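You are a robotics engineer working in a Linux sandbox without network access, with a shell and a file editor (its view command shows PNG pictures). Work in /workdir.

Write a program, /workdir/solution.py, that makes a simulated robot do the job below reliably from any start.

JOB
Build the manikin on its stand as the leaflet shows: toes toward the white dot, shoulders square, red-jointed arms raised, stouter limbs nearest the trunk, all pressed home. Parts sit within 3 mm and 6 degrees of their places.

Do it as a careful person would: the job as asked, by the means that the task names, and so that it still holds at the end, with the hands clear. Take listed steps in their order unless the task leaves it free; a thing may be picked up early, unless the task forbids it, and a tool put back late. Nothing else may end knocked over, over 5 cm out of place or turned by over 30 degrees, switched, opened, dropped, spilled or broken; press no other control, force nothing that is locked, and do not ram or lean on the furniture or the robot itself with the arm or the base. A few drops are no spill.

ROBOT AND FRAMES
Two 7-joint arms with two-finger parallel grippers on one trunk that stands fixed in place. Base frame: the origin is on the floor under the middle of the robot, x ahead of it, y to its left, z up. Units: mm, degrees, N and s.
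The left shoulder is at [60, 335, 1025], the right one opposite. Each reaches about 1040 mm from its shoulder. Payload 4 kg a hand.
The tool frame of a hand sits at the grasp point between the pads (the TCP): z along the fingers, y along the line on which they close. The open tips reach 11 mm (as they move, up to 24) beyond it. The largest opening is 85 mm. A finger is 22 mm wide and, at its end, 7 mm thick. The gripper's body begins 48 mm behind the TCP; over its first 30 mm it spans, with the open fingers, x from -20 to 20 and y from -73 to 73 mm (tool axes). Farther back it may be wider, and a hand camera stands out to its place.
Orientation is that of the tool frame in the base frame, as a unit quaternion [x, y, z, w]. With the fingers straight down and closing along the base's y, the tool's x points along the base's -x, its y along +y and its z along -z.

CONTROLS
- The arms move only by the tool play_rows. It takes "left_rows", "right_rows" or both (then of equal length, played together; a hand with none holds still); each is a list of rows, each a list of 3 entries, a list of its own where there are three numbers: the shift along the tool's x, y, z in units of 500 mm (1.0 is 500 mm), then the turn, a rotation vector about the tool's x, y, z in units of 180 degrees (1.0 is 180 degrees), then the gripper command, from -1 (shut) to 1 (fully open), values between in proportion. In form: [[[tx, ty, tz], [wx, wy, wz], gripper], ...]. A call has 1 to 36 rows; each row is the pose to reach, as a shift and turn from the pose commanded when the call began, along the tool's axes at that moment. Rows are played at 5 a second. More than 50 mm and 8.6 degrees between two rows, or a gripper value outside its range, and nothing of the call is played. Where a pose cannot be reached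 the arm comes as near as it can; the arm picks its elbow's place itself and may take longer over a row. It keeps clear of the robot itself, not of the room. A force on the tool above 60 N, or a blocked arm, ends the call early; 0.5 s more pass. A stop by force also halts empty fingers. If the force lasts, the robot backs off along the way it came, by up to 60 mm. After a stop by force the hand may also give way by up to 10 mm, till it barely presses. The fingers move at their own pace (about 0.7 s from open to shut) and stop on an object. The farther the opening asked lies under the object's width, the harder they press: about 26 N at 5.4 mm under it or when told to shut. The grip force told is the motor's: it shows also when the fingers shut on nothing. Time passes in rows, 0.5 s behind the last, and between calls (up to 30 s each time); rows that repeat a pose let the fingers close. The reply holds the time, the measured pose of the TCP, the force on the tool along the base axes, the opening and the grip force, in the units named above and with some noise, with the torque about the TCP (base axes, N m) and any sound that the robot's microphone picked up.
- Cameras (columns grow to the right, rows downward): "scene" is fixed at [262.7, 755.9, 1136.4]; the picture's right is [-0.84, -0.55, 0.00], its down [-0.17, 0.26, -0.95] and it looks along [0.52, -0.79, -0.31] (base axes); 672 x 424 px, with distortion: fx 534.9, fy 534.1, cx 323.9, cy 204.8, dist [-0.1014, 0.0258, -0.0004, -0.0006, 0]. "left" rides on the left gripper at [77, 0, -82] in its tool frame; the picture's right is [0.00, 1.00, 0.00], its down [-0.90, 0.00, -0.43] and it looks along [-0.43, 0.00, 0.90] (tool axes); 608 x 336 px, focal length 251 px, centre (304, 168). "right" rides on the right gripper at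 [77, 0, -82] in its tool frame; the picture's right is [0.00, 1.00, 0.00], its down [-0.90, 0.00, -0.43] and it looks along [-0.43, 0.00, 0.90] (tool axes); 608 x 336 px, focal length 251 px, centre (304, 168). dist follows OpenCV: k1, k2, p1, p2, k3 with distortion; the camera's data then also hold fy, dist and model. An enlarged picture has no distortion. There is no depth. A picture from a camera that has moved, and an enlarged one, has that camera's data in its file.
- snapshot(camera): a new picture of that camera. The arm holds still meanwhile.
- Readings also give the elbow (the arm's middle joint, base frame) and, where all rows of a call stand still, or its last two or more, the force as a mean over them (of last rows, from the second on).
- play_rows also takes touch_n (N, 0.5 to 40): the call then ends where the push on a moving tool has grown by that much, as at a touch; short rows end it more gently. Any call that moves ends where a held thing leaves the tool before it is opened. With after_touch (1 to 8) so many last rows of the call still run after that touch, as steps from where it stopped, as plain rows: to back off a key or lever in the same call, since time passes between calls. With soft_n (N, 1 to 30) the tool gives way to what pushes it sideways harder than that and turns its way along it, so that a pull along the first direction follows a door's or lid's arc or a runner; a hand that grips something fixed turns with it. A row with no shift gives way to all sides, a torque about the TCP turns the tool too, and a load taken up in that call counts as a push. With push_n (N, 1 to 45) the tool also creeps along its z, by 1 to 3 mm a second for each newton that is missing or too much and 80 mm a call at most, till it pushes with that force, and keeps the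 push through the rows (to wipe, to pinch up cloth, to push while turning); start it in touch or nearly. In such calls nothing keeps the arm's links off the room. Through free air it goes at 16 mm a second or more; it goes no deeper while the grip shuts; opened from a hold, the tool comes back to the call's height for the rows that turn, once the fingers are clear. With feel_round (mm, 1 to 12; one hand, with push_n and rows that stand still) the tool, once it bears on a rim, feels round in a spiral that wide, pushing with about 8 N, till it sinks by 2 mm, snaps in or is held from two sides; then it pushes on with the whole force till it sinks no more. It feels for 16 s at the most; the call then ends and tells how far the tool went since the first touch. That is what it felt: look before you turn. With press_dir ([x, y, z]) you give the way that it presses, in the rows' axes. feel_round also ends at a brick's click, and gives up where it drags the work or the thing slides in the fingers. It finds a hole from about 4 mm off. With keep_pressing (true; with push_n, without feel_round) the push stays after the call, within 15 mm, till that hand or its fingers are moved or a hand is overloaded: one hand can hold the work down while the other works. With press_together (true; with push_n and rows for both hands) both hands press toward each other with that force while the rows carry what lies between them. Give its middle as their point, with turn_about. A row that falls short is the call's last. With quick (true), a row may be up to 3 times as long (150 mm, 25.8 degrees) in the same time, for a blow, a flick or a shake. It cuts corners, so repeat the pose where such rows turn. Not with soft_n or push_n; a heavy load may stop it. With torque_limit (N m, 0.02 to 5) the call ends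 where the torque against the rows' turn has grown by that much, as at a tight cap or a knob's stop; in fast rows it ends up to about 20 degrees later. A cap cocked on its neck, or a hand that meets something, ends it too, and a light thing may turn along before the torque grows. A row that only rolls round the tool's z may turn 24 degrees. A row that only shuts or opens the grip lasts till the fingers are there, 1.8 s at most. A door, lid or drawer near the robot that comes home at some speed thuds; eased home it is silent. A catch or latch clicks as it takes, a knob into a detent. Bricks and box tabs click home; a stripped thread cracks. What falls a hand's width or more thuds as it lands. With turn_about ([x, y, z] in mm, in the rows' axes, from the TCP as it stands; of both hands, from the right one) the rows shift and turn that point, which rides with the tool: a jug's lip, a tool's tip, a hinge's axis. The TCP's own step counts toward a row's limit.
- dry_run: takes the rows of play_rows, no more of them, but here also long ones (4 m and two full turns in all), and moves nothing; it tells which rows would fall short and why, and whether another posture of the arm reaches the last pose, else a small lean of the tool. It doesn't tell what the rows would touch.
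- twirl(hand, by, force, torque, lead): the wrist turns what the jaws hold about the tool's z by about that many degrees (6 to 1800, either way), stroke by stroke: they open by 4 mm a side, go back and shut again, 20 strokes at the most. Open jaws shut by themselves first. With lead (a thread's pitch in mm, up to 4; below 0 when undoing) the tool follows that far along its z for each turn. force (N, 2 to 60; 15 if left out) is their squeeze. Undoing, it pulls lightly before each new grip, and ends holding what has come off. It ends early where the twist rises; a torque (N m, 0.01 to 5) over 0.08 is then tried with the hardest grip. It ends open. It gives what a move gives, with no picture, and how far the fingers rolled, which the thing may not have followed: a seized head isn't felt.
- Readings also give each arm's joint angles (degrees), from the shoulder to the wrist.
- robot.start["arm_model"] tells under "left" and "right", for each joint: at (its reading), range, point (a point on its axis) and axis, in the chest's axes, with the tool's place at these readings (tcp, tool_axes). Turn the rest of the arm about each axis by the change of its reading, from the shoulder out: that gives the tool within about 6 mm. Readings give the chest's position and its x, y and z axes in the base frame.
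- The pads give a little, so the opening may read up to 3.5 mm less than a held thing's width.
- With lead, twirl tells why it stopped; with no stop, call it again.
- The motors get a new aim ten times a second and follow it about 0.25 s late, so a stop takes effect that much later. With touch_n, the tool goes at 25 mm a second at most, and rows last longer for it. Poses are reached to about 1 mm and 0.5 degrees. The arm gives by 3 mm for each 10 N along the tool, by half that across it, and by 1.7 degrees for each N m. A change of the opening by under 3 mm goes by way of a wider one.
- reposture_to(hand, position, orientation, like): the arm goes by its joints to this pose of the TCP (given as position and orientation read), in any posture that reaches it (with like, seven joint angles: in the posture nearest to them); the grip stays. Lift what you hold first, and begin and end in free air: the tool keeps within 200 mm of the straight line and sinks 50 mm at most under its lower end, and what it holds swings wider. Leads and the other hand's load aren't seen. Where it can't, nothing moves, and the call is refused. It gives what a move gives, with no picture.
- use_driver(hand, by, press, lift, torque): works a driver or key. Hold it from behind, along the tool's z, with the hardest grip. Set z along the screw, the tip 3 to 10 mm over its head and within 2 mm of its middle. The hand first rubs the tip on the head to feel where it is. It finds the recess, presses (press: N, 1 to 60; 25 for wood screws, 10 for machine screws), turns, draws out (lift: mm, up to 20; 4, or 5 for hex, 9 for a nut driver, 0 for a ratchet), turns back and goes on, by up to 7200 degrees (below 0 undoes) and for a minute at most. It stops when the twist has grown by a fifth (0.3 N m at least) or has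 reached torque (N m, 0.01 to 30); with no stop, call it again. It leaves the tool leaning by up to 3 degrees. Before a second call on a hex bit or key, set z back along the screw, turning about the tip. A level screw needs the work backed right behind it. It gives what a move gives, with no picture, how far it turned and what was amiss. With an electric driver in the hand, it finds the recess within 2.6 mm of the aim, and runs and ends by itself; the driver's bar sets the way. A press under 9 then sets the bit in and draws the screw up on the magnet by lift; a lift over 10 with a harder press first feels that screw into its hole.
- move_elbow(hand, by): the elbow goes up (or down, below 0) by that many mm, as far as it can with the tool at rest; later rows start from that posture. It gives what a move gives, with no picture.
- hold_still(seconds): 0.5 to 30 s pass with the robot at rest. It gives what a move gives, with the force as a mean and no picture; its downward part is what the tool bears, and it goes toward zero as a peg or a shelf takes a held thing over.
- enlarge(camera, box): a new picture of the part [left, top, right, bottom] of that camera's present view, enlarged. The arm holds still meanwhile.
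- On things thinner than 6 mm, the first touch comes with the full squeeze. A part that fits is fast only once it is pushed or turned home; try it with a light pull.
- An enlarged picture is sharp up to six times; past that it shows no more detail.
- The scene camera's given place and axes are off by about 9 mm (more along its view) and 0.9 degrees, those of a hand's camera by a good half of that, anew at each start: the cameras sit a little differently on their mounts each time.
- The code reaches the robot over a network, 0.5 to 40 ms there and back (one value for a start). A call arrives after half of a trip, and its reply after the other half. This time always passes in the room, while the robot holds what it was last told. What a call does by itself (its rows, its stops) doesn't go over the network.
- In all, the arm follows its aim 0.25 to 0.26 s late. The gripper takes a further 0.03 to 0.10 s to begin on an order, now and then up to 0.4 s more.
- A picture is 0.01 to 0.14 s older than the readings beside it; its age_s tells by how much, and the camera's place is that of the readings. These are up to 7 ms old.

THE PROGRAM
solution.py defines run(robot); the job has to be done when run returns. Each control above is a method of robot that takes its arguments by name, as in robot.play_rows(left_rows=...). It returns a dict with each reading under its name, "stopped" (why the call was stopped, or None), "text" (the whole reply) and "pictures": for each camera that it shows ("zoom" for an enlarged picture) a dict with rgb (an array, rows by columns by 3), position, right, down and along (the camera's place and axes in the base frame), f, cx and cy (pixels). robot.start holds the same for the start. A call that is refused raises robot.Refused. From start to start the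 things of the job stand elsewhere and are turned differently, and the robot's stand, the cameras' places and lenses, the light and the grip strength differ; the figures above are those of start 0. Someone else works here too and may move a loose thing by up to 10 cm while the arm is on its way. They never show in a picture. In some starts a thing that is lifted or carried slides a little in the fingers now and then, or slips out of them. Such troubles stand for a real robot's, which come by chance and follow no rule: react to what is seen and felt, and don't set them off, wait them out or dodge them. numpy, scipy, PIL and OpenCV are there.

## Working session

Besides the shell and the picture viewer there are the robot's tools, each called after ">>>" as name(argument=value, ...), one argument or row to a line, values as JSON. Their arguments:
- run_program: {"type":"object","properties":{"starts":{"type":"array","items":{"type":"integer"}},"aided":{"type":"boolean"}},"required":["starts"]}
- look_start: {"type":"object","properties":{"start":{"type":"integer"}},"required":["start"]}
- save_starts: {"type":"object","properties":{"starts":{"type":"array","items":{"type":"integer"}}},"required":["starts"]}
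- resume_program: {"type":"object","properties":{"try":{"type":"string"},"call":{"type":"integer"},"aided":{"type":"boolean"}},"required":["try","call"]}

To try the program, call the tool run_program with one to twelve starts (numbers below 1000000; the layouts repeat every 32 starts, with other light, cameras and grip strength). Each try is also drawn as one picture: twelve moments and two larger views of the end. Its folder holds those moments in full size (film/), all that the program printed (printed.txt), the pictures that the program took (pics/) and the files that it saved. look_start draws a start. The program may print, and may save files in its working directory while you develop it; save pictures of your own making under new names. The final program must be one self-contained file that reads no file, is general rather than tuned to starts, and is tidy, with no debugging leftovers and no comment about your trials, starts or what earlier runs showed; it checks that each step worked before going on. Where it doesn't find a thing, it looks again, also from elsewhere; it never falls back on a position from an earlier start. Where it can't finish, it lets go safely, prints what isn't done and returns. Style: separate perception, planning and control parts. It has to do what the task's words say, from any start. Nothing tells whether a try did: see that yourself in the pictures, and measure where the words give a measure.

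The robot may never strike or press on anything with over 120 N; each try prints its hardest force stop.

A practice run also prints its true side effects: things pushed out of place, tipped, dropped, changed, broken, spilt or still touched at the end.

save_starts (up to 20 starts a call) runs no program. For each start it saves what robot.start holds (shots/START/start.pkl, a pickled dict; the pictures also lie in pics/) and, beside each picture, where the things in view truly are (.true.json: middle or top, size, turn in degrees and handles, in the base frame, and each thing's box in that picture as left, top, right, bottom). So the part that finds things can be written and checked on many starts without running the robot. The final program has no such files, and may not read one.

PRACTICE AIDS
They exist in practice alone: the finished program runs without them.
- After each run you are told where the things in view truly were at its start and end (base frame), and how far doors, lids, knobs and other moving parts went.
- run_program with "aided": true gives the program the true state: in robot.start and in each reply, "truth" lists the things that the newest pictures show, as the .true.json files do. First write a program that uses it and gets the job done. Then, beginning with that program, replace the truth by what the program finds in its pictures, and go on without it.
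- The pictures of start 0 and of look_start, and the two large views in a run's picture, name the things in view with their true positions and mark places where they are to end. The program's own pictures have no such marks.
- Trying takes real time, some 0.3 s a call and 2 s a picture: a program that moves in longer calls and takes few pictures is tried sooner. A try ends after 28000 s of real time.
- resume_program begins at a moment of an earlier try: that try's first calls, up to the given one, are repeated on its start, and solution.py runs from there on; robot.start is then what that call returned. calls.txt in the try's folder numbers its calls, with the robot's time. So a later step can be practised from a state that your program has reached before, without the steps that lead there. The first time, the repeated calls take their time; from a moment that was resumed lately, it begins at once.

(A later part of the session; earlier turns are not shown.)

```bash
cd /workdir && cat src/5_control.py src/6_job.py
```

```text
# ========================================================================= control

class Setback(Exception):
    """A step did not work; looking again and trying anew may help."""


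class Arm:
    """One arm with its gripper and camera."""

    def __init__(self, robot, name):
        self.robot, self.name, self.reading = robot, name, robot.start
        model, chest = robot.start["arm_model"][name], frame(np.transpose(robot.start["chest axes"]), robot.start["chest position"])
        self.joints = Joints(model, chest, SIDES[name])
        self.reach = Reach(SIDES[name], self.joints.points[1])
        self.mount, self.bias = Mount(), np.zeros(3)
        self.opening, self.held = 85.0, None
        self.sounds = ""

    def read(self, what):
        return np.array(self.reading[f"{self.name}_{what}"], float)

    def note(self, reading):
        self.reading = reading
        self.sounds += " ".join(line for line in reading["text"].splitlines() if line.startswith("heard"))
        return reading["stopped"]

    @property
    def pose(self):
        """The tool's pose in the frame in which the cameras measure."""
        return frame(Rotation.from_quat(self.read("orientation")).as_matrix(), self.read("position") + self.bias)

    @property
    def width(self):
        return float(self.read("gripper_width"))

    @property
    def force(self):
        return self.read("mean force" if f"{self.name}_mean force" in self.reading else "contact_force")

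    def rows(self, poses, start):
        steps = [step_of(inverse(start) @ pose) for pose in poses]
        return [[(step[:3] / 500).tolist(), (step[3:] / 180).tolist(), float(np.clip(self.opening / 42.5 - 1, -1, 1))]
                for step in steps]

    def play(self, poses, **options):
        return self.note(self.robot.play_rows(**{f"{self.name}_rows": self.rows(poses, self.pose)}, **options))

    def follow(self, way, step=35.0, **options):
        """Moves along the waypoints; gives why it was stopped, if it was."""
        poses = [pose for a, b in zip([self.pose] + way, way) for pose in between(a, b, step)]
        while poses:
            batch, poses = poses[:18], poses[18:]
            if np.linalg.norm(batch[0][:3, 3] - self.pose[:3, 3]) > 48 or np.linalg.norm(step_of(inverse(self.pose) @ batch[0])[3:]) > 8.4:
                raise Setback(f"the {self.name} arm fell behind on its way")
            stopped = self.play(batch + batch[-1:] * (1 if poses else 2), **options)
            if stopped:
                return stopped
        return None

    def go(self, *way, step=35.0):
        """Moves along the waypoints through free air, and makes sure that it has arrived."""
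        for way in (list(way), [way[-1]], [way[-1]]):
            stopped = self.follow(way, step)
            if stopped:
                raise Setback(f"the {self.name} arm was stopped: {stopped}")
            miss = step_of(inverse(self.pose) @ way[-1])
            if np.linalg.norm(miss[:3]) < 3 and np.linalg.norm(miss[3:]) < 2:
                return
        raise Setback(f"the {self.name} arm does not reach its pose")

    def settle(self, *way, within=0.45):
        """Ends exactly on the last waypoint.  Each try comes from the same side, to take up the joints' play alike."""
        pose = way[-1]
        run_up = shift(5 * unit(way[-2][:3, 3] - pose[:3, 3])) @ pose
        for way in (way[:-1], (), ()):
            self.go(*way, run_up, pose, step=15)
            if np.linalg.norm(self.pose[:3, 3] - pose[:3, 3]) < within:
                return

    def nudge(self, offset):
        """A short shift in the base frame, from the pose last commanded."""
        poses = between(self.pose, shift(offset) @ self.pose, 1.5)
        self.play(poses + poses[-1:] * 2)

    def reposture(self, pose):
        """Goes to a pose by the joints, into the posture with the elbow up and out."""
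        try:
            self.note(self.robot.reposture_to(hand=self.name, position=(pose[:3, 3] - self.bias).tolist(),
                                              orientation=Rotation.from_matrix(pose[:3, :3]).as_quat().tolist(),
                                              like=self.joints.solve(pose).tolist()))
        except self.robot.Refused as refusal:
            raise Setback(f"the {self.name} arm finds no posture: {refusal}")

    def set_fingers(self, opening):
        self.opening = float(np.clip(opening, 0, 85))
        self.play([self.pose] * 3)

    def feel(self):
        self.note(self.robot.hold_still(seconds=0.6))
        return self.force

    def take_in(self, picture):
        view = View(picture, self.mount)
        self.bias = view.tool[:3, 3] - self.read("position")
        return view

    def snapshot(self):
        return self.take_in(self.robot.snapshot(camera=self.name)["pictures"][self.name])

    def zoom(self, points, margin=12.0):
        """An enlarged picture of these points with a margin in mm, or None if they are out of view."""
        whole = self.robot.start["pictures"][self.name]
        seen = apply(inverse(self.pose @ CAMERA_MOUNT @ pose_of(self.mount.step)), np.atleast_2d(points))
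        if seen[:, 2].min() < 30:
            return None
        size = np.array(whole["rgb"].shape[1::-1])
        pixels = np.array([whole["cx"], whole["cy"]]) + whole["f"] * seen[:, :2] / seen[:, 2:]
        middle = (pixels.min(0) + pixels.max(0)) / 2
        if (middle < 0).any() or (middle > size).any():
            return None
        share = np.clip(((np.ptp(pixels, axis=0) + 2 * margin * whole["f"] / seen[:, 2].mean()) / size).max(), 1 / 6, 1)
        corner = np.clip(middle - share * size / 2, 0, size * (1 - share))
        box = np.r_[corner, corner + share * size].round().astype(int).tolist()
        return self.take_in(self.robot.enlarge(camera=self.name, box=box)["pictures"]["zoom"])

    def ease(self, rest, down=0.0):
        """Gives way to what pushes the tool sideways, while going down by so much; gives the force then."""
        self.nudge(0.17 * (self.force - rest) * (1, 1, 0) - down * UP)
        print("   ", self.pose[:3, 3], (self.force - rest).round(1), self.read("ft_torque"), self.width, self.sounds)
        return self.force - rest

    def unload(self, rest):
        """Backs off until the tool barely presses."""
        for _ in range(8):
            force = self.force - rest
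            if force[2] < 2.5 and np.linalg.norm(force[:2]) < 1.5:
                return
            self.ease(rest, -np.clip(0.7 * (force[2] - 1.5), 0, 5))


def press_home(arm, seat):
    """Lowers the held part onto its pin and presses till it snaps in; seat is the tool's pose when it is there."""
    rest = arm.force
    arm.sounds = ""
    print("  seat", seat[:3, 3], arm.pose[:3, 3] - seat[:3, 3])
    for _ in range(16):
        if arm.pose[2, 3] - seat[2, 3] > 3 and (arm.force - rest)[2] < 1:
            arm.follow([shift((seat[2, 3] - 0.5 - arm.pose[2, 3]) * UP) @ arm.pose], step=1.5, touch_n=4)
        force = arm.ease(rest, 0.0 if "snap" in arm.sounds else np.clip(0.4 * (arm.force - rest)[2], 1.5, 3))
        gap = arm.pose[2, 3] - seat[2, 3]
        if "snap" in arm.sounds or force[2] > (6 if gap > 3.5 else 24) or gap < -4:
            break
    arm.unload(rest)
    return "snap" in arm.sounds


# ============================================================================= job

# Heading, lean, distance, the stand's angles above and aside in the picture, and roll, for the left hand.
CALIBRATION_VIEWS = [(-26, 40, 290, 0, 0, 0), (-20, 62, 260, 0, 0, 0), (-50, 45, 220, -5, 0, 0), (-26, 45, 230, 0, 0, 45),
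                     (-26, 45, 230, 0, 0, -45), (10, 36, 200, -5, 0, 0), (-25, 50, 300, 13, 34, 0)]


class Builder:
    """Knows what stands where, and builds the figure step by step."""

    def __init__(self, robot):
        self.arms = {name: Arm(robot, name) for name in SIDES}
        self.reaches = {name: arm.reach for name, arm in self.arms.items()}
        self.ground = None
        self.loose = []
        self.placed = {}

    @property
    def figure(self):
        return [self.ground.stand, *self.placed.values()]

    @property
    def bodies(self):
        return self.figure + self.loose

    @property
    def hands(self):
        return [fingers(arm.pose, arm.width) for arm in self.arms.values()]

    def other(self, arm):
        return next(other for other in self.arms.values() if other is not arm)

    def travel(self, arm, pose):
        opening = arm.width if arm.held else arm.opening
        arm.go(*route(arm.reach, arm.pose, pose, opening, self.bodies, self.ground, arm.held))

    # ----- getting to know the table

    def survey_pose(self, arm, table):
        return shift(540, 300 * arm.reach.side, table + 160) @ leaning(-10 * arm.reach.side, 52)

    def set_up(self):
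        table = 740.0
        wide, sightings, middle = [], [], None
        for arm in self.arms.values():
            arm.reposture(self.survey_pose(arm, table))
        for arm in self.arms.values():
            side = arm.reach.side
            wide.append(arm.snapshot())
            middle = spot_stand(wide[-1], table) if middle is None else middle
            for heading, lean, distance, above, aside, roll in CALIBRATION_VIEWS:
                arm.go(looking_at(middle, heading * side, lean, distance, above, aside * side, roll))
                view = arm.zoom(middle + 55 * np.array([[1, 0, 0], [-1, 0, 0], [0, 1, 0], [0, -1, 0]]), 22)
                found = find_stand(view, middle, self.hands)
                if found.good:
                    sightings.append((view, found.body))
            arm.go(self.survey_pose(arm, table))
        stand, misfit = calibrate(sightings, [arm.mount for arm in self.arms.values()])
        table = stand.pose[2, 3] - STAND_HEIGHT
        self.ground = Ground(table, stand)
        for view in wide:
            self.ground.mats += [mat for mat in find_mats(view, table)
                                 if all(np.linalg.norm(mat.centre - known.centre) > 100 for known in self.ground.mats)]
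        for arm in self.arms.values():
            self.scan(arm)

    def scan(self, arm):
        """Adds the parts that the arm sees from where it is and that aren't known yet."""
        hands = self.hands
        wide = arm.snapshot()
        spots = [patch.spot for patch in patches(wide, self.ground, self.bodies + hands)
                 if 560 < patch.spot[0] < 900 and -30 < patch.spot[1] * arm.reach.side < 560]
        while spots:
            first = min(spots, key=lambda spot: abs(spot[1]))
            group = [spot for spot in spots if abs(spot[0] - first[0]) < 50 and abs(spot[1] - first[1]) < 130]
            spots = [spot for spot in spots if not any(spot is member for member in group)]
            view = arm.zoom(group, 42)
            for patch in patches(view, self.ground, self.bodies + hands) if view else ():
                if patch.whole and min(np.linalg.norm(patch.spot - spot) for spot in group) < 20:
                    score, body = identify(view, patch, self.ground, self.bodies + hands)
                    if score > 1.5:
                        self.loose.append(body)

    def find_figure(self):
        """Makes sure where the stand is, with what is built on it."""
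        stand = self.ground.stand
        whole = Body(Kind("figure", 360, *[Piece(piece.material, apply(inverse(stand.pose) @ body.pose, piece.points))
                                           for body in self.figure for piece in body.kind.pieces]), stand.pose)
        for looking in (None, *self.arms.values()):
            if looking:
                middle = spot_stand(looking.snapshot(), self.ground.table)
                view = middle is not None and looking.zoom(middle, 80)
                if not view:
                    continue
                pose = find_stand(view, middle, self.hands).body.pose
                whole.pose = shift(*pose[:2, 3], stand.pose[2, 3]) @ turn("z", bearing(pose[:3, 0]))
            views = [arm.zoom(apply(whole.pose, whole.kind.points)) for arm in self.arms.values()]
            found = fit(whole, [view for view in views if view], [2, 2, 0, 0, 0, 2], self.hands)
            if found.good:
                change = found.body.pose @ inverse(stand.pose)
                for body in self.figure:
                    body.pose = change @ body.pose
                return
        raise Setback("the stand is not to be seen")

    def survey(self):
        """Looks at everything anew."""
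        for arm in self.arms.values():
            self.travel(arm, self.survey_pose(arm, self.ground.table))
        self.find_figure()
        self.loose = []
        for arm in self.arms.values():
            self.scan(arm)

    # ----- one part

    def bearers(self, across, height):
        """The pins that hold the part at this seat, each with the body that it belongs to."""
        planned = apply(self.ground.stand.pose, (across, 0, height))
        pins = [(apply(body.pose, base), body) for body in self.figure for base in body.kind.pins]
        return [(base, body) for base, body in pins if abs(base[2] - planned[2]) < 4 and np.linalg.norm(base - planned) < 17]

    def seat(self, across, height):
        """Where a part belongs: square to the stand, on the pins that bear it."""
        return frame(self.ground.stand.pose[:3, :3], np.mean([base for base, _ in self.bearers(across, height)], 0))

    def watch(self, watcher, point, busy):
        watcher.opening = 20
        self.travel(watcher, watching_pose(watcher.reach, point, self.ground.table, busy))

    def pick(self, arm, move):
        part, grasp, pose = move.part, move.grasp, move.taken
        others = [body for body in self.bodies if body is not part]
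        arm.opening = grasp.width + OPEN_TO_PICK
        for back_off in (110, BACK_OFF):
            self.travel(arm, pose @ grasp.tool @ shift(0, 0, -back_off))
            view = arm.zoom(apply(pose, part.kind.points))
            found = fit(Body(part.kind, pose), [view], [2, 2, 0.1, 0, 0, 3 * (part.kind.period > 0)], others + self.hands)
            if not found.good:
                raise Setback(f"the {part.kind.name} is not where it was")
            pose = found.body.pose
        tool = pose @ grasp.tool
        arm.settle(tool @ shift(0, 0, -BACK_OFF + 10), tool, within=0.6)
        arm.set_fingers(0)
        self.loose.remove(part)
        arm.held = Body(part.kind, inverse(arm.pose) @ pose)
        if abs(arm.width - grasp.width + 1.5) > 3:
            raise Setback(f"the fingers missed the {part.kind.name}")
        arm.go(shift(25 * UP) @ arm.pose, step=10)

    def see_held(self, arm, views):
        """Measures how the part lies in the fingers."""
        kind, pose = arm.held.kind, arm.pose @ arm.held.pose
        jaws, axis = arm.pose[:3, 1], pose[:3, 2]
        axes = np.column_stack([unit(np.cross(jaws, axis)), jaws, np.cross(unit(np.cross(jaws, axis)), jaws)])
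        about = frame(axes, apply(pose, (0, *GRIP_POINTS[kind][0])))
        spin = kind.period > 0
        fits = []
        for spread in ([1.5, 0.6, 1.5, 0.7, 3, 2 * spin], [4, 1, 4, 1.5, 12, 6 * spin]):
            fits.append(fit(Body(kind, pose), views, spread, self.figure + self.hands, about))
            if min(fits[-1].support, default=0) > 0.8:
                break
        found = max(fits, key=lambda found: sum(found.support))
        if not found.good:
            raise Setback(f"the {kind.name} is not seen in the fingers")
        arm.held = Body(kind, inverse(arm.pose) @ found.body.pose)

    def see_bearers(self, across, height, views, held):
        for body in {body for _, body in self.bearers(across, height)}:
            others = [other for other in self.figure if other is not body] + self.hands + [held]
            found = fit(body, views, [0.7, 0.7, 0.2, 0.1, 0.1, 0], others, wide=body.kind is not STAND)
            if not found.good:
                raise Setback("the figure is not where it was")
            body.pose = found.body.pose

    def mount(self, arm, move, across, height):
        watcher, kind = self.other(arm), arm.held.kind
        spin = frame((inverse(self.seat(across, height)) @ move.left)[:3, :3])
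        lift = (20 if kind is HIP else 13) * UP

        def tool_at_seat():
            return self.seat(across, height) @ spin @ inverse(arm.held.pose)

        back = -unit(tool_at_seat()[:3, 2] * (1, 1, 0))
        seat = self.seat(across, height)[:3, 3]
        near_seat = [seat - 25 * UP, seat + 10 * UP]
        self.travel(arm, shift(lift + 110 * back + 30 * UP) @ tool_at_seat())
        self.see_bearers(across, height, [watcher.zoom(near_seat, 25)], Body(kind, arm.pose @ arm.held.pose))
        for _ in range(3):
            self.travel(arm, shift(lift + STAND_OFF * back) @ tool_at_seat())
            points = np.vstack([apply(arm.pose @ arm.held.pose, kind.points), *near_seat])
            views = [arm.zoom(points), watcher.zoom(points)]
            self.see_held(arm, views)
            self.see_bearers(across, height, views, Body(kind, arm.pose @ arm.held.pose))
            tool = tool_at_seat()
            arm.settle(shift(lift + 1.5 * UP) @ tool, shift(lift - 3.5 * UP) @ tool)
            if press_home(arm, tool):
                break
            arm.go(shift(lift) @ tool, step=5)
        else:
            raise Setback(f"the {kind.name} does not snap in")
        part = Body(kind, arm.pose @ arm.held.pose)
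        arm.set_fingers(arm.width + OPEN_TO_RELEASE)
        arm.held = None
        self.placed[across, height] = part
        arm.go(*[arm.pose @ shift(0, 0, -back_off) for back_off in (3, 8, 16, 30, 60)])
        points = apply(part.pose, kind.points)
        found = fit(part, [arm.zoom(points), watcher.zoom(points)], [1, 1, 1, 1, 1, 2 * (kind.period > 0)], self.figure[:-1] + self.hands)
        part.pose = found.body.pose
        print("  DEV", kind.name, step_of(inverse(self.ground.stand.pose @ shift(across, 0, height) @ spin) @ part.pose))

    def open_step(self):
        """The leaflet's first step that isn't done, with its empty seats."""
        for kind, height, places in LEAFLET:
            places = [across for across in places if (across, height) not in self.placed]
            if places:
                return kind, height, places
        return None

    def add_part(self, kind, height, places):
        parts = [body for body in self.loose if body.kind is kind]
        move, index = plan_step(self.reaches, parts, [self.seat(x, height) for x in places], self.bodies, self.ground)
        if move is None:
            raise Setback(f"no {kind.name} can be taken")
        arm = self.arms[move.hand]
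        taking, leaving = move.taken @ move.grasp.tool, move.left @ move.grasp.tool
        busy = [taking, taking @ shift(0, 0, -110), leaving, leaving @ shift(0, 0, -110)]
        self.watch(self.other(arm), move.left[:3, 3] + 15 * UP, busy)
        self.pick(arm, move)
        self.mount(arm, move, places[index], height)

    def build(self):
        if self.ground is None:
            self.set_up()
        setbacks = 0
        while self.open_step():
            try:
                self.add_part(*self.open_step())
            except Setback as setback:
                print("SETBACK", setback)
                setbacks += 1
                for arm in self.arms.values():
                    if arm.held and arm.width < 3:
                        arm.held = None
                    if arm.pose[0, 3] > 600:
                        arm.go(shift(25 * UP) @ arm.pose if arm.held else arm.pose @ shift(0, 0, -40), step=8)
                if setbacks > 3:
                    break
                self.survey()
                if any(arm.held for arm in self.arms.values()):
                    break
        for arm in self.arms.values():
            self.travel(arm, arm.reach.home(self.ground.table + 260))


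def run(robot):
    Builder(robot).build()
```

```bash
cd /workdir && cat src/2_perception.py src/3_finding.py
```

```text
# ====================================================================== perception

@dataclass
class Mount:
    """How a hand's camera truly sits: a step in its own axes, and its arm's offset in the base frame."""
    step: np.ndarray = field(default_factory=lambda: np.zeros(6))
    offset: np.ndarray = field(default_factory=lambda: np.zeros(3))

    def camera(self, told):
        return shift(self.offset) @ told @ pose_of(self.step)


class View:
    """One picture with its camera."""

    def __init__(self, picture, mount):
        axes = np.array([picture["right"], picture["down"], picture["along"]], float).T
        self.told = frame(Rotation.from_matrix(axes).as_matrix(), picture["position"])
        self.mount, self.focal = mount, picture["f"]
        self.middle = np.array([picture["cx"], picture["cy"]]) - 0.5
        self.rgb = cv2.GaussianBlur(picture["rgb"].astype(np.float32), (0, 0), 0.8)
        self.size = np.array(self.rgb.shape[1::-1])
        red, green, blue = np.log(self.rgb + 8).transpose(2, 0, 1)
        self.warmth, self.yellowness = red - blue, 2 * green - red - blue
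        self.tones = np.dstack([self.warmth, self.yellowness, (red + green + blue) / 6])

    @property
    def pose(self):
        return self.mount.camera(self.told)

    @property
    def tool(self):
        return shift(self.mount.offset) @ self.told @ inverse(CAMERA_MOUNT)

    def project(self, points, pose=None):
        seen = apply(inverse(self.pose if pose is None else pose), points)
        return self.middle + self.focal * seen[..., :2] / np.maximum(seen[..., 2:], 1)

    def ray(self, pixel):
        pixel = np.asarray(pixel, float)
        return np.append((pixel - self.middle) / self.focal, np.ones(pixel.shape[:-1] + (1,)), -1) @ self.pose[:3, :3].T

    def on_level(self, pixel, height):
        eye, ray = self.pose[:3, 3], self.ray(pixel)
        return eye + ray * (height - eye[2]) / np.minimum(ray[..., 2:], -1e-6)

    def scale(self, point):
        """Pixels for each mm at that point."""
        return self.focal / max(apply(inverse(self.pose), point)[2], 1)

    def shows(self, pixels, border=3):
        return ((pixels >= border) & (pixels <= self.size - 1 - border)).all(-1)

    def silhouette(self, bodies, materials=None):
        mask = np.zeros(self.warmth.shape, np.uint8)
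        for body in bodies:
            for piece in body.kind.pieces:
                if materials is None or piece.material in materials:
                    pixels = np.clip(self.project(apply(body.pose, piece.points)), -4000, 4000)
                    cv2.fillConvexPoly(mask, cv2.convexHull((pixels * 8).astype(np.int32)), 1, shift=3)
        return mask > 0

    def edge_maps(self, slack):
        """For each of eight directions, how strong an edge lies within slack pixels."""
        tones = cv2.GaussianBlur(self.tones, (0, 0), 0.8)
        across, down = (cv2.Sobel(tones, -1, dx, 1 - dx) / 8 for dx in (1, 0))
        xx, xy, yy = (across * across).sum(2), (across * down).sum(2), (down * down).sum(2)
        strength = np.clip(np.sqrt(xx + yy) / 0.06 - 0.25, 0, 1)
        direction = np.arctan2(2 * xy, xx - yy)
        disc = cv2.getStructuringElement(cv2.MORPH_ELLIPSE, (2 * slack + 1,) * 2)
        return np.array([cv2.GaussianBlur(cv2.dilate(strength * np.maximum(np.cos(direction - angle), 0) ** 2, disc),
                                          (0, 0), 0.6 * slack) for angle in np.arange(8) * np.pi / 4])

    def edges(self, pixels, normals, reach):
        """The colour edges next to these pixels along their normals: how far off, and whether there is one."""
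        steps = np.arange(-reach - 2, reach + 2.01, 0.5)
        at = (pixels[:, None] + steps[:, None] * normals[:, None]).astype(np.float32)
        tones, rgb = (np.linalg.norm(np.gradient(cv2.remap(image, at, None, cv2.INTER_LINEAR,
                                                           borderMode=cv2.BORDER_REPLICATE), axis=1), axis=2) * 2
                      for image in (self.tones, self.rgb))
        peaks = (tones >= np.roll(tones, 1, 1)) & (tones >= np.roll(tones, -1, 1)) & (abs(steps) <= reach)
        merit = np.sqrt(tones) * peaks * np.exp(-0.5 * (steps / reach) ** 2)
        best = merit.argmax(1)
        rows = np.arange(len(best))
        weight = rgb ** 3 * (abs(steps - steps[best, None]) <= 2) + 1e-9
        return (weight * steps).sum(1) / weight.sum(1), (merit[rows, best] > 0) & (tones[rows, best] > 0.035)


@dataclass
class Outline:
    """Points of a body, in its own frame, that lie on its visible outline in a view."""
    view: View
    points: np.ndarray
    normals: np.ndarray
    piece: np.ndarray

    def only(self, keep):
        return Outline(self.view, self.points[keep], self.normals[keep], self.piece[keep])


def trace(body, view, others=(), spacing=4.0):
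    """The outline of a body's pieces, without what is hidden or lies against the same material."""
    points, normals, owners = [], [], []
    for index, piece in enumerate(body.kind.pieces):
        pixels = view.project(apply(body.pose, piece.points))
        ring = cv2.convexHull(pixels.astype(np.float32), returnPoints=False)[:, 0]
        ring = np.r_[ring, ring[0]]
        sides = np.diff(pixels[ring], axis=0)
        along = np.r_[0, np.cumsum(np.linalg.norm(sides, axis=1))]
        at = np.linspace(0, along[-1], int(np.clip(along[-1] / spacing, 8, 200)) + 1)[1:] - 1e-3
        points.append(np.column_stack([np.interp(at, along, column) for column in piece.points[ring].T]))
        normals.append(unit(sides[np.searchsorted(along, at) - 1] @ [[0, -1], [1, 0]]))
        owners.append(np.full(len(at), index))
    outline = Outline(view, *map(np.concatenate, (points, normals, owners)))
    outline = outline.only(view.shows(view.project(apply(body.pose, outline.points))))

    camera = view.pose
    beside = apply(body.pose, outline.points) + outline.normals @ camera[:3, :2].T * 1.5 / view.scale(body.centre)
    materials = np.array([piece.material for piece in body.kind.pieces])[outline.piece]
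    keep = np.ones(len(beside), bool)
    for other in (body, *others):
        eye, ends = apply(inverse(other.pose), camera[:3, 3]), apply(inverse(other.pose), beside)
        for index, piece in enumerate(other.kind.pieces):
            near = keep & (np.linalg.norm(np.cross(unit(ends - eye), piece.centre - eye), axis=1) < piece.radius)
            if other is body:
                near &= outline.piece != index
            if near.any():
                enters, leaves = piece.crossing(eye, ends[near])
                keep[near] = (enters >= leaves) | ((enters > 0.9995) & (materials[near] != piece.material))
    return outline.only(keep)


def search(outlines, place, spread):
    """The step, within about three spreads, whose pose place(step) lays the outlines best on edges."""
    random = np.random.default_rng(0)
    steps = np.vstack([np.zeros(6), random.normal(size=(2500, 6)) * spread * 1.3])
    for slack, scatter in ((6, 0.25), (3, 0.1), (2, 0)):
        poses, merit = place(steps), -0.008 * ((steps / spread) ** 2).sum(1)
        for outline in outlines:
            few = outline.only(slice(None, None, len(outline.points) // 90 + 1))
            pixels = np.clip(outline.view.project(apply(poses, few.points)).round(), 0, outline.view.size - 1).astype(int)
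            direction = (bearing(few.normals) / 22.5).round().astype(int) % 8
            merit += outline.view.edge_maps(slack)[direction, pixels[..., 1], pixels[..., 0]].mean(1)
        best = steps[np.argsort(-merit)[:30]]
        steps = np.vstack([best, np.repeat(best, 40, 0) + random.normal(size=(1200, 6)) * spread * scatter])
    return best[0]


@dataclass
class Fit:
    """A fitted body, and for each view the share of its outline that lies on an edge."""
    body: Body
    support: list

    @property
    def good(self):
        return bool(self.support) and min(self.support) > 0.5 and np.mean(self.support) > 0.65


def fit(body, views, spread, others=(), about=None, wide=True):
    """Lays a body's outline on the edges in the views.

    spread says how far it may shift and turn along the axes of the pose about (the base's, at its centre)."""
    spread = np.maximum(spread, 1e-3)
    about = shift(body.centre) if about is None else about

    def place(step):
        return about @ pose_of(step) @ inverse(about) @ body.pose

    def outlines_at(step):
        outlines = [trace(Body(body.kind, place(step)), view, others) for view in views]
        return [outline for outline in outlines if len(outline.points) >= 12]

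    def match(step, reach):
        for outline in outlines_at(step):
            pixels = outline.view.project(apply(place(step), outline.points))
            off, found = outline.view.edges(pixels, outline.normals, reach)
            yield outline, pixels + off[:, None] * outline.normals, found, off

    def misses(step, matches):
        pose = place(step)
        return np.concatenate([((outline.view.project(apply(pose, outline.points)) - edge) * outline.normals).sum(1)[found]
                               for outline, edge, found, _ in matches] + [np.zeros(0)])

    step = search(outlines_at(np.zeros(6)), place, spread) if wide else np.zeros(6)
    for reach in (5, 4, 3, 2.5):
        matches = list(match(step, reach))
        for _ in range(3):
            miss = misses(step, matches)
            slopes = np.column_stack([(misses(step + nudge, matches) - miss) * 100 for nudge in np.eye(6) * 0.01])
            weighted = slopes.T * 0.25 / (1 + (miss / (0.4 * reach)) ** 2)
            step = step - np.linalg.solve(weighted @ slopes + np.diag(spread ** -2.0), weighted @ miss + step / spread ** 2)
    return Fit(Body(body.kind, place(step)), [np.mean(found & (abs(off) < 2)) for _, _, found, off in match(step, 3)])


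def plan_view(view, image, height, xs, ys):
    """An image of the view, laid flat on a level plane over the grid xs, ys."""
    grid = np.dstack(np.meshgrid(xs, ys, [height], indexing="ij"))
    return cv2.remap(image, view.project(grid).astype(np.float32), None, cv2.INTER_LINEAR, borderMode=cv2.BORDER_REPLICATE)


def spot_stand(view, table):
    """Roughly where the middle of the stand's top is: the most disc-like patch of brown on the table."""
    xs, ys = np.arange(520, 960, 3.0), np.arange(-420, 420, 3.0)
    brown = plan_view(view, np.clip(view.warmth - view.yellowness, 0, 1), table + STAND_HEIGHT / 2, xs, ys)
    radius = np.hypot(*np.mgrid[-27:28, -27:28]) * 3
    disc, ring = radius < STAND_RADIUS - 6, (radius > STAND_RADIUS + 10) & (radius < 81)
    match = cv2.filter2D(brown, -1, disc / disc.sum() - ring / ring.sum())
    row, column = np.unravel_index(match.argmax(), match.shape)
    return np.array([xs[row], ys[column], table + STAND_HEIGHT]) if match.max() > 0.2 else None


def find_stand(view, middle, others=()):
    """Fits the stand near that middle: first its rim, then the white dot and the pins."""
    disc = Body(Kind("disc", 0, STAND.pieces[0]), shift(middle + (0, 6, 0)))
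    disc = fit(disc, [view], [5, 5, 4, 0, 0, 0], others).body
    poses = [disc.pose @ shift(0, -6, 0) @ turn("z", yaw) @ shift(0, 6, 0) for yaw in range(0, 360, 3)]
    circle = np.c_[np.cos(np.arange(12) * np.pi / 6), np.sin(np.arange(12) * np.pi / 6), np.zeros(12)]
    inner, outer = (cv2.remap(np.log(view.rgb[..., 2] + 8), view.project(apply(np.array(poses), STAND.pieces[1].centre + r * circle))
                              .astype(np.float32), None, cv2.INTER_LINEAR, borderMode=cv2.BORDER_REPLICATE) for r in (3, 10))
    stand = Body(STAND, poses[np.argmax(inner.mean(1) - outer.mean(1))])
    return fit(stand, [view], [2, 2, 2, 0.5, 0.5, 3], others)


def calibrate(sightings, mounts):
    """Sets the mounts so that all sightings (view, fitted stand) agree, and gives the stand."""
    seen = [inverse(view.pose) @ stand.pose for view, stand in sightings]
    first = sightings[0][1].pose
    level = shift(first[:3, 3]) @ turn("z", bearing(first[:3, 0]))

    def misses(x):
        mounts[0].step, mounts[1].step, mounts[1].offset = x[:6], x[6:12], x[12:15]
        stand = level @ pose_of([*x[15:18], 0, 0, x[18]])
        out = [x[:15] / ([4] * 3 + [0.4] * 3 + [4] * 3 + [0.4] * 3 + [1] * 3)]
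        for (view, _), relative in zip(sightings, seen):
            found = view.pose @ relative
            miss, ray = found[:3, 3] - stand[:3, 3], unit(stand[:3, 3] - view.pose[:3, 3])
            out += [np.cross(ray, miss) / 0.15, [ray @ miss / 1.0], step_of(inverse(stand) @ found)[3:] / (0.6, 0.6, 0.25)]
        return np.concatenate(out)

    start = np.r_[mounts[0].step, mounts[1].step, mounts[1].offset, np.zeros(4)]
    x = least_squares(misses, least_squares(misses, start).x, loss="soft_l1", f_scale=1.5).x
    return Body(STAND, level @ pose_of([*x[15:18], 0, 0, x[18]])), np.sqrt(np.mean(misses(x) ** 2))


def find_mats(view, table):
    """The blue mats that lie wholly in the view."""
    xs, ys = np.arange(540, 960, 2.0), np.arange(-560, 560, 2.0)
    warmth = plan_view(view, view.warmth, table + MAT_HEIGHT, xs, ys)
    blue = cv2.morphologyEx((warmth < np.median(warmth) - 0.27).astype(np.uint8), cv2.MORPH_OPEN, np.ones((5, 5), np.uint8))
    for contour in cv2.findContours(blue, cv2.RETR_EXTERNAL, cv2.CHAIN_APPROX_SIMPLE)[0]:
        (row, column), (length, width), angle = cv2.minAreaRect(contour[..., ::-1].copy())
        pose = shift(xs[0] + 2 * row, ys[0] + 2 * column, table) @ turn("z", angle)
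        mat = Body(Kind("mat", 180, block((-length, -width, 0), (length, width, MAT_HEIGHT))), pose)
        if min(length, width) > 40 and view.shows(view.project(apply(pose, mat.kind.points))).all():
            yield mat


@dataclass
class Patch:
    """A patch of wood colour in a view: its pixels, their middle, and about where that lies."""
    rows: np.ndarray
    columns: np.ndarray
    pixel: np.ndarray
    spot: np.ndarray
    whole: bool


def patches(view, ground, known):
    """The patches of wood colour, of a part's size, that the known bodies don't explain."""
    scale = view.scale(view.on_level(view.size / 2, ground.table))
    window = np.ones((int(50 * scale) | 1,) * 2, np.uint8)
    backdrop = cv2.morphologyEx(cv2.medianBlur(view.warmth, 5), cv2.MORPH_OPEN, window)
    wood = (view.warmth - backdrop > 0.22 + 0.35 * np.clip(-backdrop, 0, 1)) | (view.rgb[..., :2].min(2) > 245)
    brush = np.ones((3, 3), np.uint8)
    wood &= cv2.dilate(view.silhouette(known).astype(np.uint8), brush, iterations=int(scale) + 1) == 0
    count, labels, boxes, middles = cv2.connectedComponentsWithStats(cv2.morphologyEx(wood.astype(np.uint8), cv2.MORPH_OPEN, brush))
    for label in range(1, count):
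        left, top, width, height, area = boxes[label]
        spot = view.on_level(middles[label], ground.table + 22)
        if 45 < area / view.scale(spot) ** 2 < 4000:
            rows, columns = np.nonzero(labels == label)
            if np.percentile(view.warmth[rows, columns], 85) > 0.25:
                whole = view.shows(np.array([[left, top], [left + width, top + height]]), 2).all()
                yield Patch(rows, columns, middles[label], spot, whole)


def overlap(body, view, patch):
    """How well a body's silhouette covers a patch, and its pose slid along the ground to where it does so best."""
    corner = np.array([patch.columns.min(), patch.rows.min()]) - 40
    drawn = np.zeros((np.ptp(patch.rows) + 80, np.ptp(patch.columns) + 80), np.uint8)
    for piece in body.kind.pieces[::-1]:
        hull = cv2.convexHull(((view.project(apply(body.pose, piece.points)) - corner) * 8).astype(np.int32))
        cv2.fillConvexPoly(drawn, hull, 1 if piece.material == "steel" else 2, shift=3)
    moments = cv2.moments((drawn == 2).astype(np.uint8))
    middle = np.array([moments["m10"], moments["m01"]]) / max(moments["m00"], 1)
    move = (patch.pixel - corner - middle).round().astype(int)
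    covered = np.roll(drawn, move[::-1], (0, 1))[patch.rows - corner[1], patch.columns - corner[0]]
    slide = view.on_level(patch.pixel, body.centre[2]) - view.on_level(middle + corner, body.centre[2])
    return (covered == 2).sum() / (moments["m00"] + (covered == 0).sum()), shift(slide) @ body.pose


def rest_on(ground, kind, orientation, view, pixel):
    """A body in that orientation, resting on the ground where its middle shows at the pixel."""
    rise = apply(kind.set_down(orientation, np.zeros(3)), kind.centre)[2]
    for level in ground.table + np.array([STAND_HEIGHT, MAT_HEIGHT, 0]):
        spot = view.on_level(pixel, level + rise) - rise * UP
        if ground.level(spot) >= level - 0.1:
            break
    return Body(kind, kind.set_down(orientation, spot))


def identify(view, patch, ground, others):
    """The part, standing or lying, that explains a patch best, with a score; None where none does."""
    guesses = []
    for kind in PARTS:
        for index, rest in enumerate(kind.rests):
            headings = range(0, 360 if index else max(kind.period, 1), 15)
            tried = [(*overlap(rest_on(ground, kind, turn("z", heading) @ rest, view, patch.pixel), view, patch), kind)
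                     for heading in headings]
            tried.sort(key=lambda guess: -guess[0])
            guesses += [(share - 0.03 * (index > 0), pose, kind) for share, pose, kind in tried[:1 + (kind is FOOT)]]
    guesses.sort(key=lambda guess: -guess[0])
    results = []
    for share, pose, kind in guesses[:5]:
        if share > max(0.5, guesses[0][0] - 0.1):
            body = Body(kind, pose)
            lean = 0 if body.upright else 3
            found = fit(body, [view], [1, 1, 0.3, lean, lean, 6 if kind.period or lean else 0], others)
            if found.good:
                results.append((found.support[0] + overlap(found.body, view, patch)[0] - 0.02 * lean, found.body))
    return max(results, key=lambda result: result[0], default=(0, None))
```

```bash
cd /workdir && cat src/4_planning.py dbg.py exp.sh mk.sh; cat /tmp/e1.txt; ls runs; ls start0 start0/pics
```

```text
# ======================================================================== planning

SIDES = {"left": 1, "right": -1}
WRIST_LENGTH, LONGEST_REACH = 309.5, 724.0
OPEN_TO_PICK, OPEN_TO_RELEASE = 11.0, 3.5
BACK_OFF, STAND_OFF = 45.0, 27.0


def box_distance(points, boxes):
    outside = np.maximum(boxes[:, 0] - points[..., None, :], points[..., None, :] - boxes[:, 1])
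    return np.linalg.norm(np.maximum(outside, 0), axis=-1) + np.minimum(outside.max(-1), 0)


def clearance(pose, boxes, bodies, ground, enough=6.0):
    """The smallest gap between boxes at that pose and the bodies or the ground, counted up to enough."""
    corners = apply(pose, np.concatenate([np.where(high, boxes[:, 1], boxes[:, 0])
                                          for high in itertools.product((False, True), repeat=3)]))
    gap = min(enough, (corners[:, 2] - ground.level(corners, 6)).min())
    if gap < 0 or not bodies:
        return gap
    to_boxes = inverse(pose)
    rough = box_distance(apply(to_boxes, [body.centre for body in bodies]), boxes)
    for body, distances in zip(bodies, rough):
        near = distances - body.kind.radius < gap
        if near.any():
            gap = min(gap, box_distance(apply(to_boxes @ body.pose, body.kind.skin), boxes[near]).min())
    return gap


def wrist_of(tool):
    return tool[..., :3, 3] - WRIST_LENGTH * tool[..., :3, 2]


class Reach:
    """What tool poses suit an arm."""

    def __init__(self, side, shoulder):
        self.side, self.shoulder = side, shoulder

    def strain(self, tool):
        """A cost that grows as the arm stretches or twists, infinite out of reach."""
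        stretch = np.linalg.norm(wrist_of(tool) - self.shoulder, axis=-1)
        toward = bearing(tool[..., :3, 3] - self.shoulder)
        twist = abs(wrapped(bearing(tool[..., :3, 1]) + 90 - toward))
        sideways = abs(tool[..., 2, 1])
        cost = (np.maximum(stretch - 670, 0) / 40) ** 2 + (twist / 70) ** 2 + 10 * sideways
        cost += np.maximum(-self.side * tool[..., 1, 3] - 80, 0) / 100
        possible = (stretch < LONGEST_REACH) & (stretch > 380) & (sideways < 0.3) & (tool[..., 2, 2] < -0.25)
        return np.where(possible, cost, np.inf)

    def home(self, height):
        return shift(600, 270 * self.side, height) @ leaning(-10 * self.side, 42)


@dataclass
class Grasp:
    """The tool's pose in the part's frame, the part's width there, and how much worse it is than the best."""
    tool: np.ndarray
    width: float
    cost: float


def grasps(kind, leans):
    """Ways to hold a part with the jaws closing square to its axis."""
    spins = {0: [0], 180: [0, 10, -10, 20, -20, 90], 360: [0, 180]}[kind.period]
    pad_points = [(0, 11), (0, 7), (5, 6), (7, 4), (-7, 4), (8, 3)]
    for spin, lean, (front, height), (across, depth) in itertools.product(spins, leans, GRIP_POINTS[kind], pad_points):
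        tool = leaning(90 + spin, lean)
        around = apply(inverse(shift(0, front, height) @ tool), kind.skin)
        width = np.ptp(around[np.hypot(around[:, 0], around[:, 2]) < 9, 1])
        skew = abs(wrapped(spin, 90))
        margin = min(11 - abs(across), depth) - width / 3 * np.sin(np.radians(skew))
        cost = 0.4 * max(7 - margin, 0) + (skew / 14) ** 2 + ((lean - 42) / 15) ** 2 + 0.1 * abs(front)
        yield Grasp(shift(0, front, height) @ tool @ shift(-across, 0, depth - fingertip(width)), width, cost)


def alike(kind):
    """The turns that leave a part looking the same."""
    return np.array([turn("z", angle) for angle in range(0, 360, kind.period or 10)])


def tightness(gap):
    return np.inf if gap < 0.5 else 2.5 / gap - 2.5 / 6


def best_pose(reach, tools, gap_at):
    """Of these tool poses the one with the least strain and tightness: its cost and its index."""
    strains, best = reach.strain(tools), (np.inf, None)
    for index in np.argsort(strains):
        if strains[index] >= best[0]:
            break
        cost = strains[index] + tightness(gap_at(tools[index]))
        if cost < best[0]:
            best = cost, index
    return best


@dataclass
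class Move:
    """One part's way: the hand, the grasp, and the part's pose as it is taken and as it is left."""
    hand: str
    part: Body
    grasp: Grasp
    taken: np.ndarray
    left: np.ndarray
    cost: float


def plan_move(reaches, part, goals, bodies, ground, leans=(35, 45), opening_there=OPEN_TO_RELEASE):
    """The best way for either hand to bring a part to one of the goal poses, or None."""
    others = [body for body in bodies if body is not part]
    here, there = part.pose @ alike(part.kind), np.concatenate([goal @ alike(part.kind) for goal in goals])
    best = None
    for grasp in sorted(grasps(part.kind, leans), key=lambda grasp: grasp.cost):
        if best and grasp.cost >= best.cost:
            break

        def gap_here(tool):
            return min(clearance(tool, gripper_boxes(grasp.width + more), others, ground) for more in (0, OPEN_TO_PICK))

        def gap_there(tool):
            boxes = gripper_boxes(grasp.width + opening_there)
            return min(clearance(pose, boxes, others, ground) for pose in (tool, shift(5 * UP) @ tool, shift(11 * UP) @ tool))

        for hand, reach in reaches.items():
            cost, start = best_pose(reach, here @ grasp.tool, gap_here)
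            if grasp.cost + cost < (best.cost if best else np.inf):
                more, end = best_pose(reach, there @ grasp.tool, gap_there)
                if grasp.cost + cost + more < (best.cost if best else np.inf):
                    best = Move(hand, part, grasp, here[start], there[end], grasp.cost + cost + more)
    return best


def plan_step(reaches, parts, seats, bodies, ground):
    """The next move of a leaflet's step, chosen so that the step's other part can follow: the move and its seat's index."""
    options = []
    for part, seat in itertools.product(parts, range(len(seats))):
        move = plan_move(reaches, part, [seats[seat]], bodies, ground)
        if move is None:
            continue
        rest = [body for body in bodies if body is not part] + [Body(part.kind, move.left)]
        later = [plan_move(reaches, other, [seats[1 - seat]], rest, ground) for other in parts if other is not part and len(seats) > 1]
        options.append((move.cost + sum(then.cost if then else 20 for then in later), move, seat))
    return min(options, key=lambda option: option[0], default=(0, None, None))[1:]


def between(start, end, step=35.0, twist=7.5):
    """Poses along the straight way from start to end, without start."""
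    change = step_of(inverse(start) @ end)
    count = int(np.ceil(max(np.linalg.norm(change[:3]) / step, np.linalg.norm(change[3:]) / twist, 1)))
    return list(start @ pose_of(np.arange(1, count + 1)[:, None] / count * change))


def at_height(pose, height):
    return shift(max(height - pose[2, 3], 0) * UP) @ pose


def route(reach, start, end, opening, bodies, ground, held=None):
    """Waypoints from start to end that keep the hand, and the body it holds (in the tool frame), clear."""
    boxes = gripper_boxes(opening)

    def gap_at(tool):
        gap = clearance(tool, boxes, bodies, ground, 14)
        if held is not None:
            bounds = np.array([[held.kind.points.min(0), held.kind.points.max(0)]])
            gap = min(gap, clearance(tool @ held.pose, bounds, bodies, ground, 14))
        return gap

    def shortfall(way):
        poses = [pose for a, b in zip([start] + way, way) for pose in between(a, b, 10, 5)]
        return max(min(14, *[gap - 1 + 0.2 * np.linalg.norm(pose[:3, 3] - last[:3, 3]) for last, gap in ends]) - gap_at(pose)
                   for pose in poses)

    ends = [(start, gap_at(start)), (end, gap_at(end))]
    top = max(start[2, 3], end[2, 3])
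    ways = [[end]]
    for rise in (0, 25, 55, 100):
        over = [at_height(start, top + rise), at_height(end, top + rise)]
        ways += [[over[0], end], [over[1], end], over + [end]]
    for rise in (0, 60, 130):
        ways.append([at_height(start, top + rise), reach.home(max(top + rise, ground.table + 150)), at_height(end, top + rise), end])
    tried = []
    for way in ways:
        tried.append(shortfall(way))
        if tried[-1] <= 0:
            return way
    return ways[int(np.argmin(tried))]


def looking_at(point, heading, lean, distance, above=0.0, aside=0.0, roll=0.0):
    """The tool pose from which the camera sees the point that far above and aside of its picture's middle."""
    tool = leaning(heading, lean) @ turn("z", roll)
    ray = unit(np.array([np.tan(np.radians(aside)), -np.tan(np.radians(above)), 1]))
    return shift(point - apply(tool @ CAMERA_MOUNT, ray * distance)) @ tool


def hands_apart(one, other):
    """The gap between two hands at these tool poses, each taken from its fingers to behind its wrist."""
    spine = np.array([[0, 0, z] for z in range(0, -400, -30)] + [[70, 0, -85]])
    return np.linalg.norm(apply(one, spine)[:, None] - apply(other, spine), axis=2).min() - 120


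def watching_pose(reach, point, table, busy=()):
    """A pose from which a hand sees the point from its own side, clear of the other hand's busy poses."""
    poses = []
    for distance, direction in ((250, 70), (260, 85), (290, 95), (340, 95), (420, 85)):
        tool = leaning(-reach.side * (direction - 45), 50)
        eye = point - apply(turn("z", -reach.side * direction), [distance, 0, 0])
        eye[2] = max(point[2] + 0.66 * distance, table + 215)
        poses.append(shift(eye - apply(tool, CAMERA_MOUNT[:3, 3])) @ tool)
        if all(hands_apart(poses[-1], pose) > 50 for pose in busy):
            break
    return poses[-1]


class Joints:
    """An arm's joints, to name the posture that it should take."""

    def __init__(self, model, chest, side):
        self.side, self.at, self.limits = side, np.array(model["at"]), np.transpose(model["range"])
        self.points, self.axes = apply(chest, model["point"]), unit(np.array(model["axis"]) @ chest[:3, :3].T)
        self.tool = chest @ frame(np.transpose(model["tool_axes"]), model["tcp"])

    def forward(self, angles):
        """The tool's pose and the joints' places."""
        pose, places = np.eye(4), []
        for point, axis, change in zip(self.points, self.axes, angles - self.at):
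            places.append(apply(pose, point))
            pose = pose @ shift(point) @ pose_of(np.r_[0, 0, 0, axis * change]) @ shift(-point)
        return pose @ self.tool, places

    def solve(self, goal, swivel=40):
        """Joint angles for a tool pose with the elbow swung outward from straight up."""
        def misses(angles):
            tool, (_, shoulder, _, elbow, _, wrist, _) = self.forward(angles)
            outward = unit(np.cross(UP, wrist - shoulder))
            upward = np.cross(unit(wrist - shoulder), outward)
            swung = np.degrees(np.arctan2((elbow - shoulder) @ outward * self.side, (elbow - shoulder) @ upward))
            return np.r_[step_of(inverse(goal) @ tool) * (1, 1, 1, 3, 3, 3), 0.1 * (swung - swivel)]

        tries = [least_squares(misses, [-20, 55, -55, 95, bend, 40, roll], bounds=self.limits, max_nfev=40)
                 for bend, roll in ((90, -70), (20, 90), (90, 140))]
        return min(tries, key=lambda result: round(result.cost, 1)).x




# ---- development only
import pickle as _pk, time as _tm, traceback as _tb, sys as _sys, os as _os
np.set_printoptions(precision=2, suppress=True, linewidth=170)
_fit, _run, _N = fit, run, [0]
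_LOG = open('log.txt', 'w', buffering=1)
_print = print
def print(*a, **k): _print(*a, file=_LOG, **k)
def _draw(view, b, others, txt):
    im = np.clip(view.rgb, 0, 255).astype(np.uint8).copy()
    o = trace(b, view, others)
    if len(o.points):
        px = view.project(apply(b.pose, o.points)); off, ok = view.edges(px, o.normals, 3); ok &= abs(off) < 2
        for p, k in zip(px, ok): cv2.circle(im, tuple((p * 16).astype(int).tolist()), 12, (0, 255, 0) if k else (255, 0, 255), -1, cv2.LINE_AA, 4)
    cv2.putText(im, txt, (4, 14), 0, .5, (255, 255, 0), 1, cv2.LINE_AA)
    return im
def fit(body, views, spread, others=(), about=None, wide=True):
    f = _fit(body, views, spread, others, about, wide)
    who = _sys._getframe(1).f_code.co_name
    if who not in ('identify', 'find_stand'):
        _N[0] += 1
        A = shift(body.centre) if about is None else about
        print(f'  fit{_N[0]} {who} {body.kind.name}', step_of(inverse(A) @ f.body.pose @ inverse(body.pose) @ A), np.round(f.support, 2), 'at', f.body.pose[:3, 3], 'tilt %.1f' % angle_between(f.body.pose[:3, 2], UP))
        cv2.imwrite(f'fit{_N[0]:03}.jpg', np.hstack([_draw(v, f.body, others, f'{_N[0]} {who} {body.kind.name}') for v in views])[..., ::-1])
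        _pk.dump((body.kind.name, body.pose, [v._pic for v in views], [v.mount for v in views and []], [(v.mount.step, v.mount.offset) for v in views], spread, about, wide, [(o.kind.name, o.pose, o.kind.points if o.kind.name == 'fingers' else None) for o in others]), open(f'fit{_N[0]:03}.pkl', 'wb'))
    return f
_vinit = View.__init__
def _vi(s, picture, mount):
    _vinit(s, picture, mount); s._pic = picture
View.__init__ = _vi
_note = Arm.note
def _n(s, r):
    ex = [x for x in r['text'].split('\n') if x and not x.startswith(('left_', 'right_', 'chest', 'time_s', 'left joints', 'right joints'))]
    if ex or r['stopped']: print('   >>', s.name, r['time_s'], _sys._getframe(2).f_code.co_name, r['stopped'], ex)
    return _note(s, r)
Arm.note = _n
_ps = plan_step
def plan_step(*a, **k):
    m, i = r = _ps(*a, **k)
    if m:
        t, l = m.taken @ m.grasp.tool, m.left @ m.grasp.tool
        print(f'PLAN {m.part.kind.name} {m.hand} at {m.part.centre.round()} az {bearing(t[:3,2]):.0f} {bearing(l[:3,2]):.0f} lean {angle_between(l[:3,2],-UP):.0f} w {m.grasp.width:.1f} cost {m.grasp.cost:.1f} {m.cost:.1f}')
    else: print('PLAN none')
    return r
_cal = calibrate
def calibrate(s, m):
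    r = _cal(s, m); print('CAL', len(s), step_of(r[0].pose), round(r[1], 2), m[0].step, m[1].step, m[1].offset); return r
_id = identify
def identify(v, p, *a):
    sc, b = r = _id(v, p, *a); print('  id', p.spot.round(), round(sc, 2), b and (b.kind.name, b.upright)); return r
_sf = Arm.set_fingers
def _s(s, o):
    _sf(s, o); print('  fingers', s.name, round(o, 1), s.width, s.read('grip_force'), s.force, s.read('joint angles').round(), s.reading['time_s'])
Arm.set_fingers = _s
_CALLS = [0]
class _R:
    def __init__(s, r): s._r = r; s.start = r.start; s.Refused = r.Refused
    def __getattr__(s, n):
        f = getattr(s._r, n)
        def g(**k):
            _CALLS[0] += 1
            return f(**k)
        return g
_KINDS = {k.name: k for k in PARTS + [STAND] + [v for v in list(globals().values()) if isinstance(v, Kind)]}
class _P(_pk.Pickler):
    def persistent_id(s, o):
        if isinstance(o, Kind) and _KINDS.get(o.name) is o: return ('K', o.name)
        if isinstance(o, _R): return ('R', 0)
        if isinstance(o, type) and globals().get(o.__name__) is o: return ('C', o.__name__)
        if isinstance(o, (Kind, Piece, Body, Ground, Mount, Arm, Builder, Reach, Joints)): 
            if id(o) not in s.seen:
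                s.seen[id(o)] = o; return ('N', id(o), type(o).__name__, o.__dict__)
            return ('O', id(o))
class _U(_pk.Unpickler):
    def persistent_load(s, p):
        if p[0] == 'K': return _KINDS[p[1]]
        if p[0] == 'R': return s.robot
        if p[0] == 'C': return globals()[p[1]]
        o = s.seen.setdefault(p[1], None)
        if o is None: o = s.seen[p[1]] = object.__new__(globals()[p[2]])
        if p[0] == 'N': o.__dict__.update(p[3])
        return o
def _save(b):
    with open(f'state{_CALLS[0]:04}.pkl', 'wb') as f:
        p = _P(f); p.seen = {}; p.dump((b, {k: {**v, 'rgb': v['rgb'][:, :, :1] * 0} for k, v in b.arms['left'].robot.start['pictures'].items() if k != 'scene'}))
    print('STATE', _CALLS[0], len(b.placed))
def _load(name, robot):
    u = _U(open(name, 'rb')); u.seen = {}; u.robot = robot
    return u.load()
_ap = Builder.add_part
def _a(s, *a):
    _save(s); return _ap(s, *a)
Builder.add_part = _a
def run(robot):
    robot = _R(robot); t0 = _tm.time()
    try:
        if robot.start['time_s'] > 1:
            name = open('/workdir/resume.txt').read().strip()
            b, pics = _load(name, robot); _CALLS[0] = int(name[-8:-4])
            robot.start['pictures'] = pics
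            for a in b.arms.values(): a.reading = robot.start
            b.build()
        else: _run(robot)
    except Exception: print(_tb.format_exc()); _print(_tb.format_exc()[-150:])
    print('REAL', round(_tm.time() - t0), 'CPU', round(_tm.process_time()))
# usage: sh exp.sh statefile < body   (body of function exp(b, robot))
cd /workdir; echo $1 > resume.txt; cat src/[1-8]*.py dbg.py > solution.py
( echo; echo "def _exp(b):"; echo "    L, R = b.arms['left'], b.arms['right']; robot = L.robot"; sed 's/^/    /'; echo "Builder.build = _exp" ) >> solution.py
python -c "import solution"
cd /workdir; cat src/[1-8]*.py > solution.py; [ "$1" = final ] || cat dbg.py >> solution.py; python -c "import solution"
def ph(arm, seat):
    z = arm.force; arm.sounds = ''
    arm.follow([shift(-0.5 * UP) @ seat], step=1.5, touch_n=4)
    for _ in range(14):
        if arm.ease(z, 1.5)[2] > 4: break
    arm.unload(z)
    arm.set_fingers(52); arm.held = None
    arm.go(*[arm.pose @ shift(0, 0, -k) for k in (3, 8, 16, 30, 45)])
    c = frame(b.ground.stand.pose[:3, :3], b.seat(0, 103)[:3, 3])
    back = arm.pose
    def look(n):
        arm.go(looking_at(c[:3, 3], 0, 88, 150, 26))
        v = arm.zoom(apply(c, [(-22, 0, 0), (22, 0, 0)]), 6); cv2.imwrite(f'{n}.png', v.rgb.clip(0, 255).astype(np.uint8)[..., ::-1])
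        arm.go(back)
    look('a')
    print('CALLS', _CALLS[0])
    def press(x, opening, F):
        arm.set_fingers(opening)
        tool = frame(back[:3, :3], apply(c, (x, 0, 22))) @ shift(9.5, 0, -fingertip(7) + 1)
        arm.go(shift(15 * UP) @ tool, shift(4 * UP) @ tool)
        print('press', x)
        z = arm.force
        for _ in range(24):
            f = arm.ease(z, 4)
            if f[2] > F or arm.sounds: break
        arm.unload(z); arm.go(shift(15 * UP) @ tool)
    for x, o, F in ((0, 7, 45), (10, 0, 25), (-10, 0, 25)):
        press(x, o, F)
        if arm.sounds: break
    arm.go(back)
    look('b')
    raise SystemError
globals()['press_home'] = ph
try: _ap(b, *b.open_step())
except SystemError: pass
002_start1
003_start0
004_start0
005_start0
006_start0
007_start0
008_start1
008_start13
008_start16
008_start18
008_start3
008_start4
008_start8
008_start9
009_start0
010_start0
011_start0
012_start0
013_start0
014_start0
014_start1
014_start2
014_start3
015_start3
016_start3
017_start0
017_start1
017_start2
017_start3
017_start4
017_start5
017_start6
017_start7
018_start6
019_start3
020_start3
021_start3
start0:
pics

start0/pics:
000_left.json
000_left.png
000_right.json
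000_right.png
000_scene.json
000_scene.png
```

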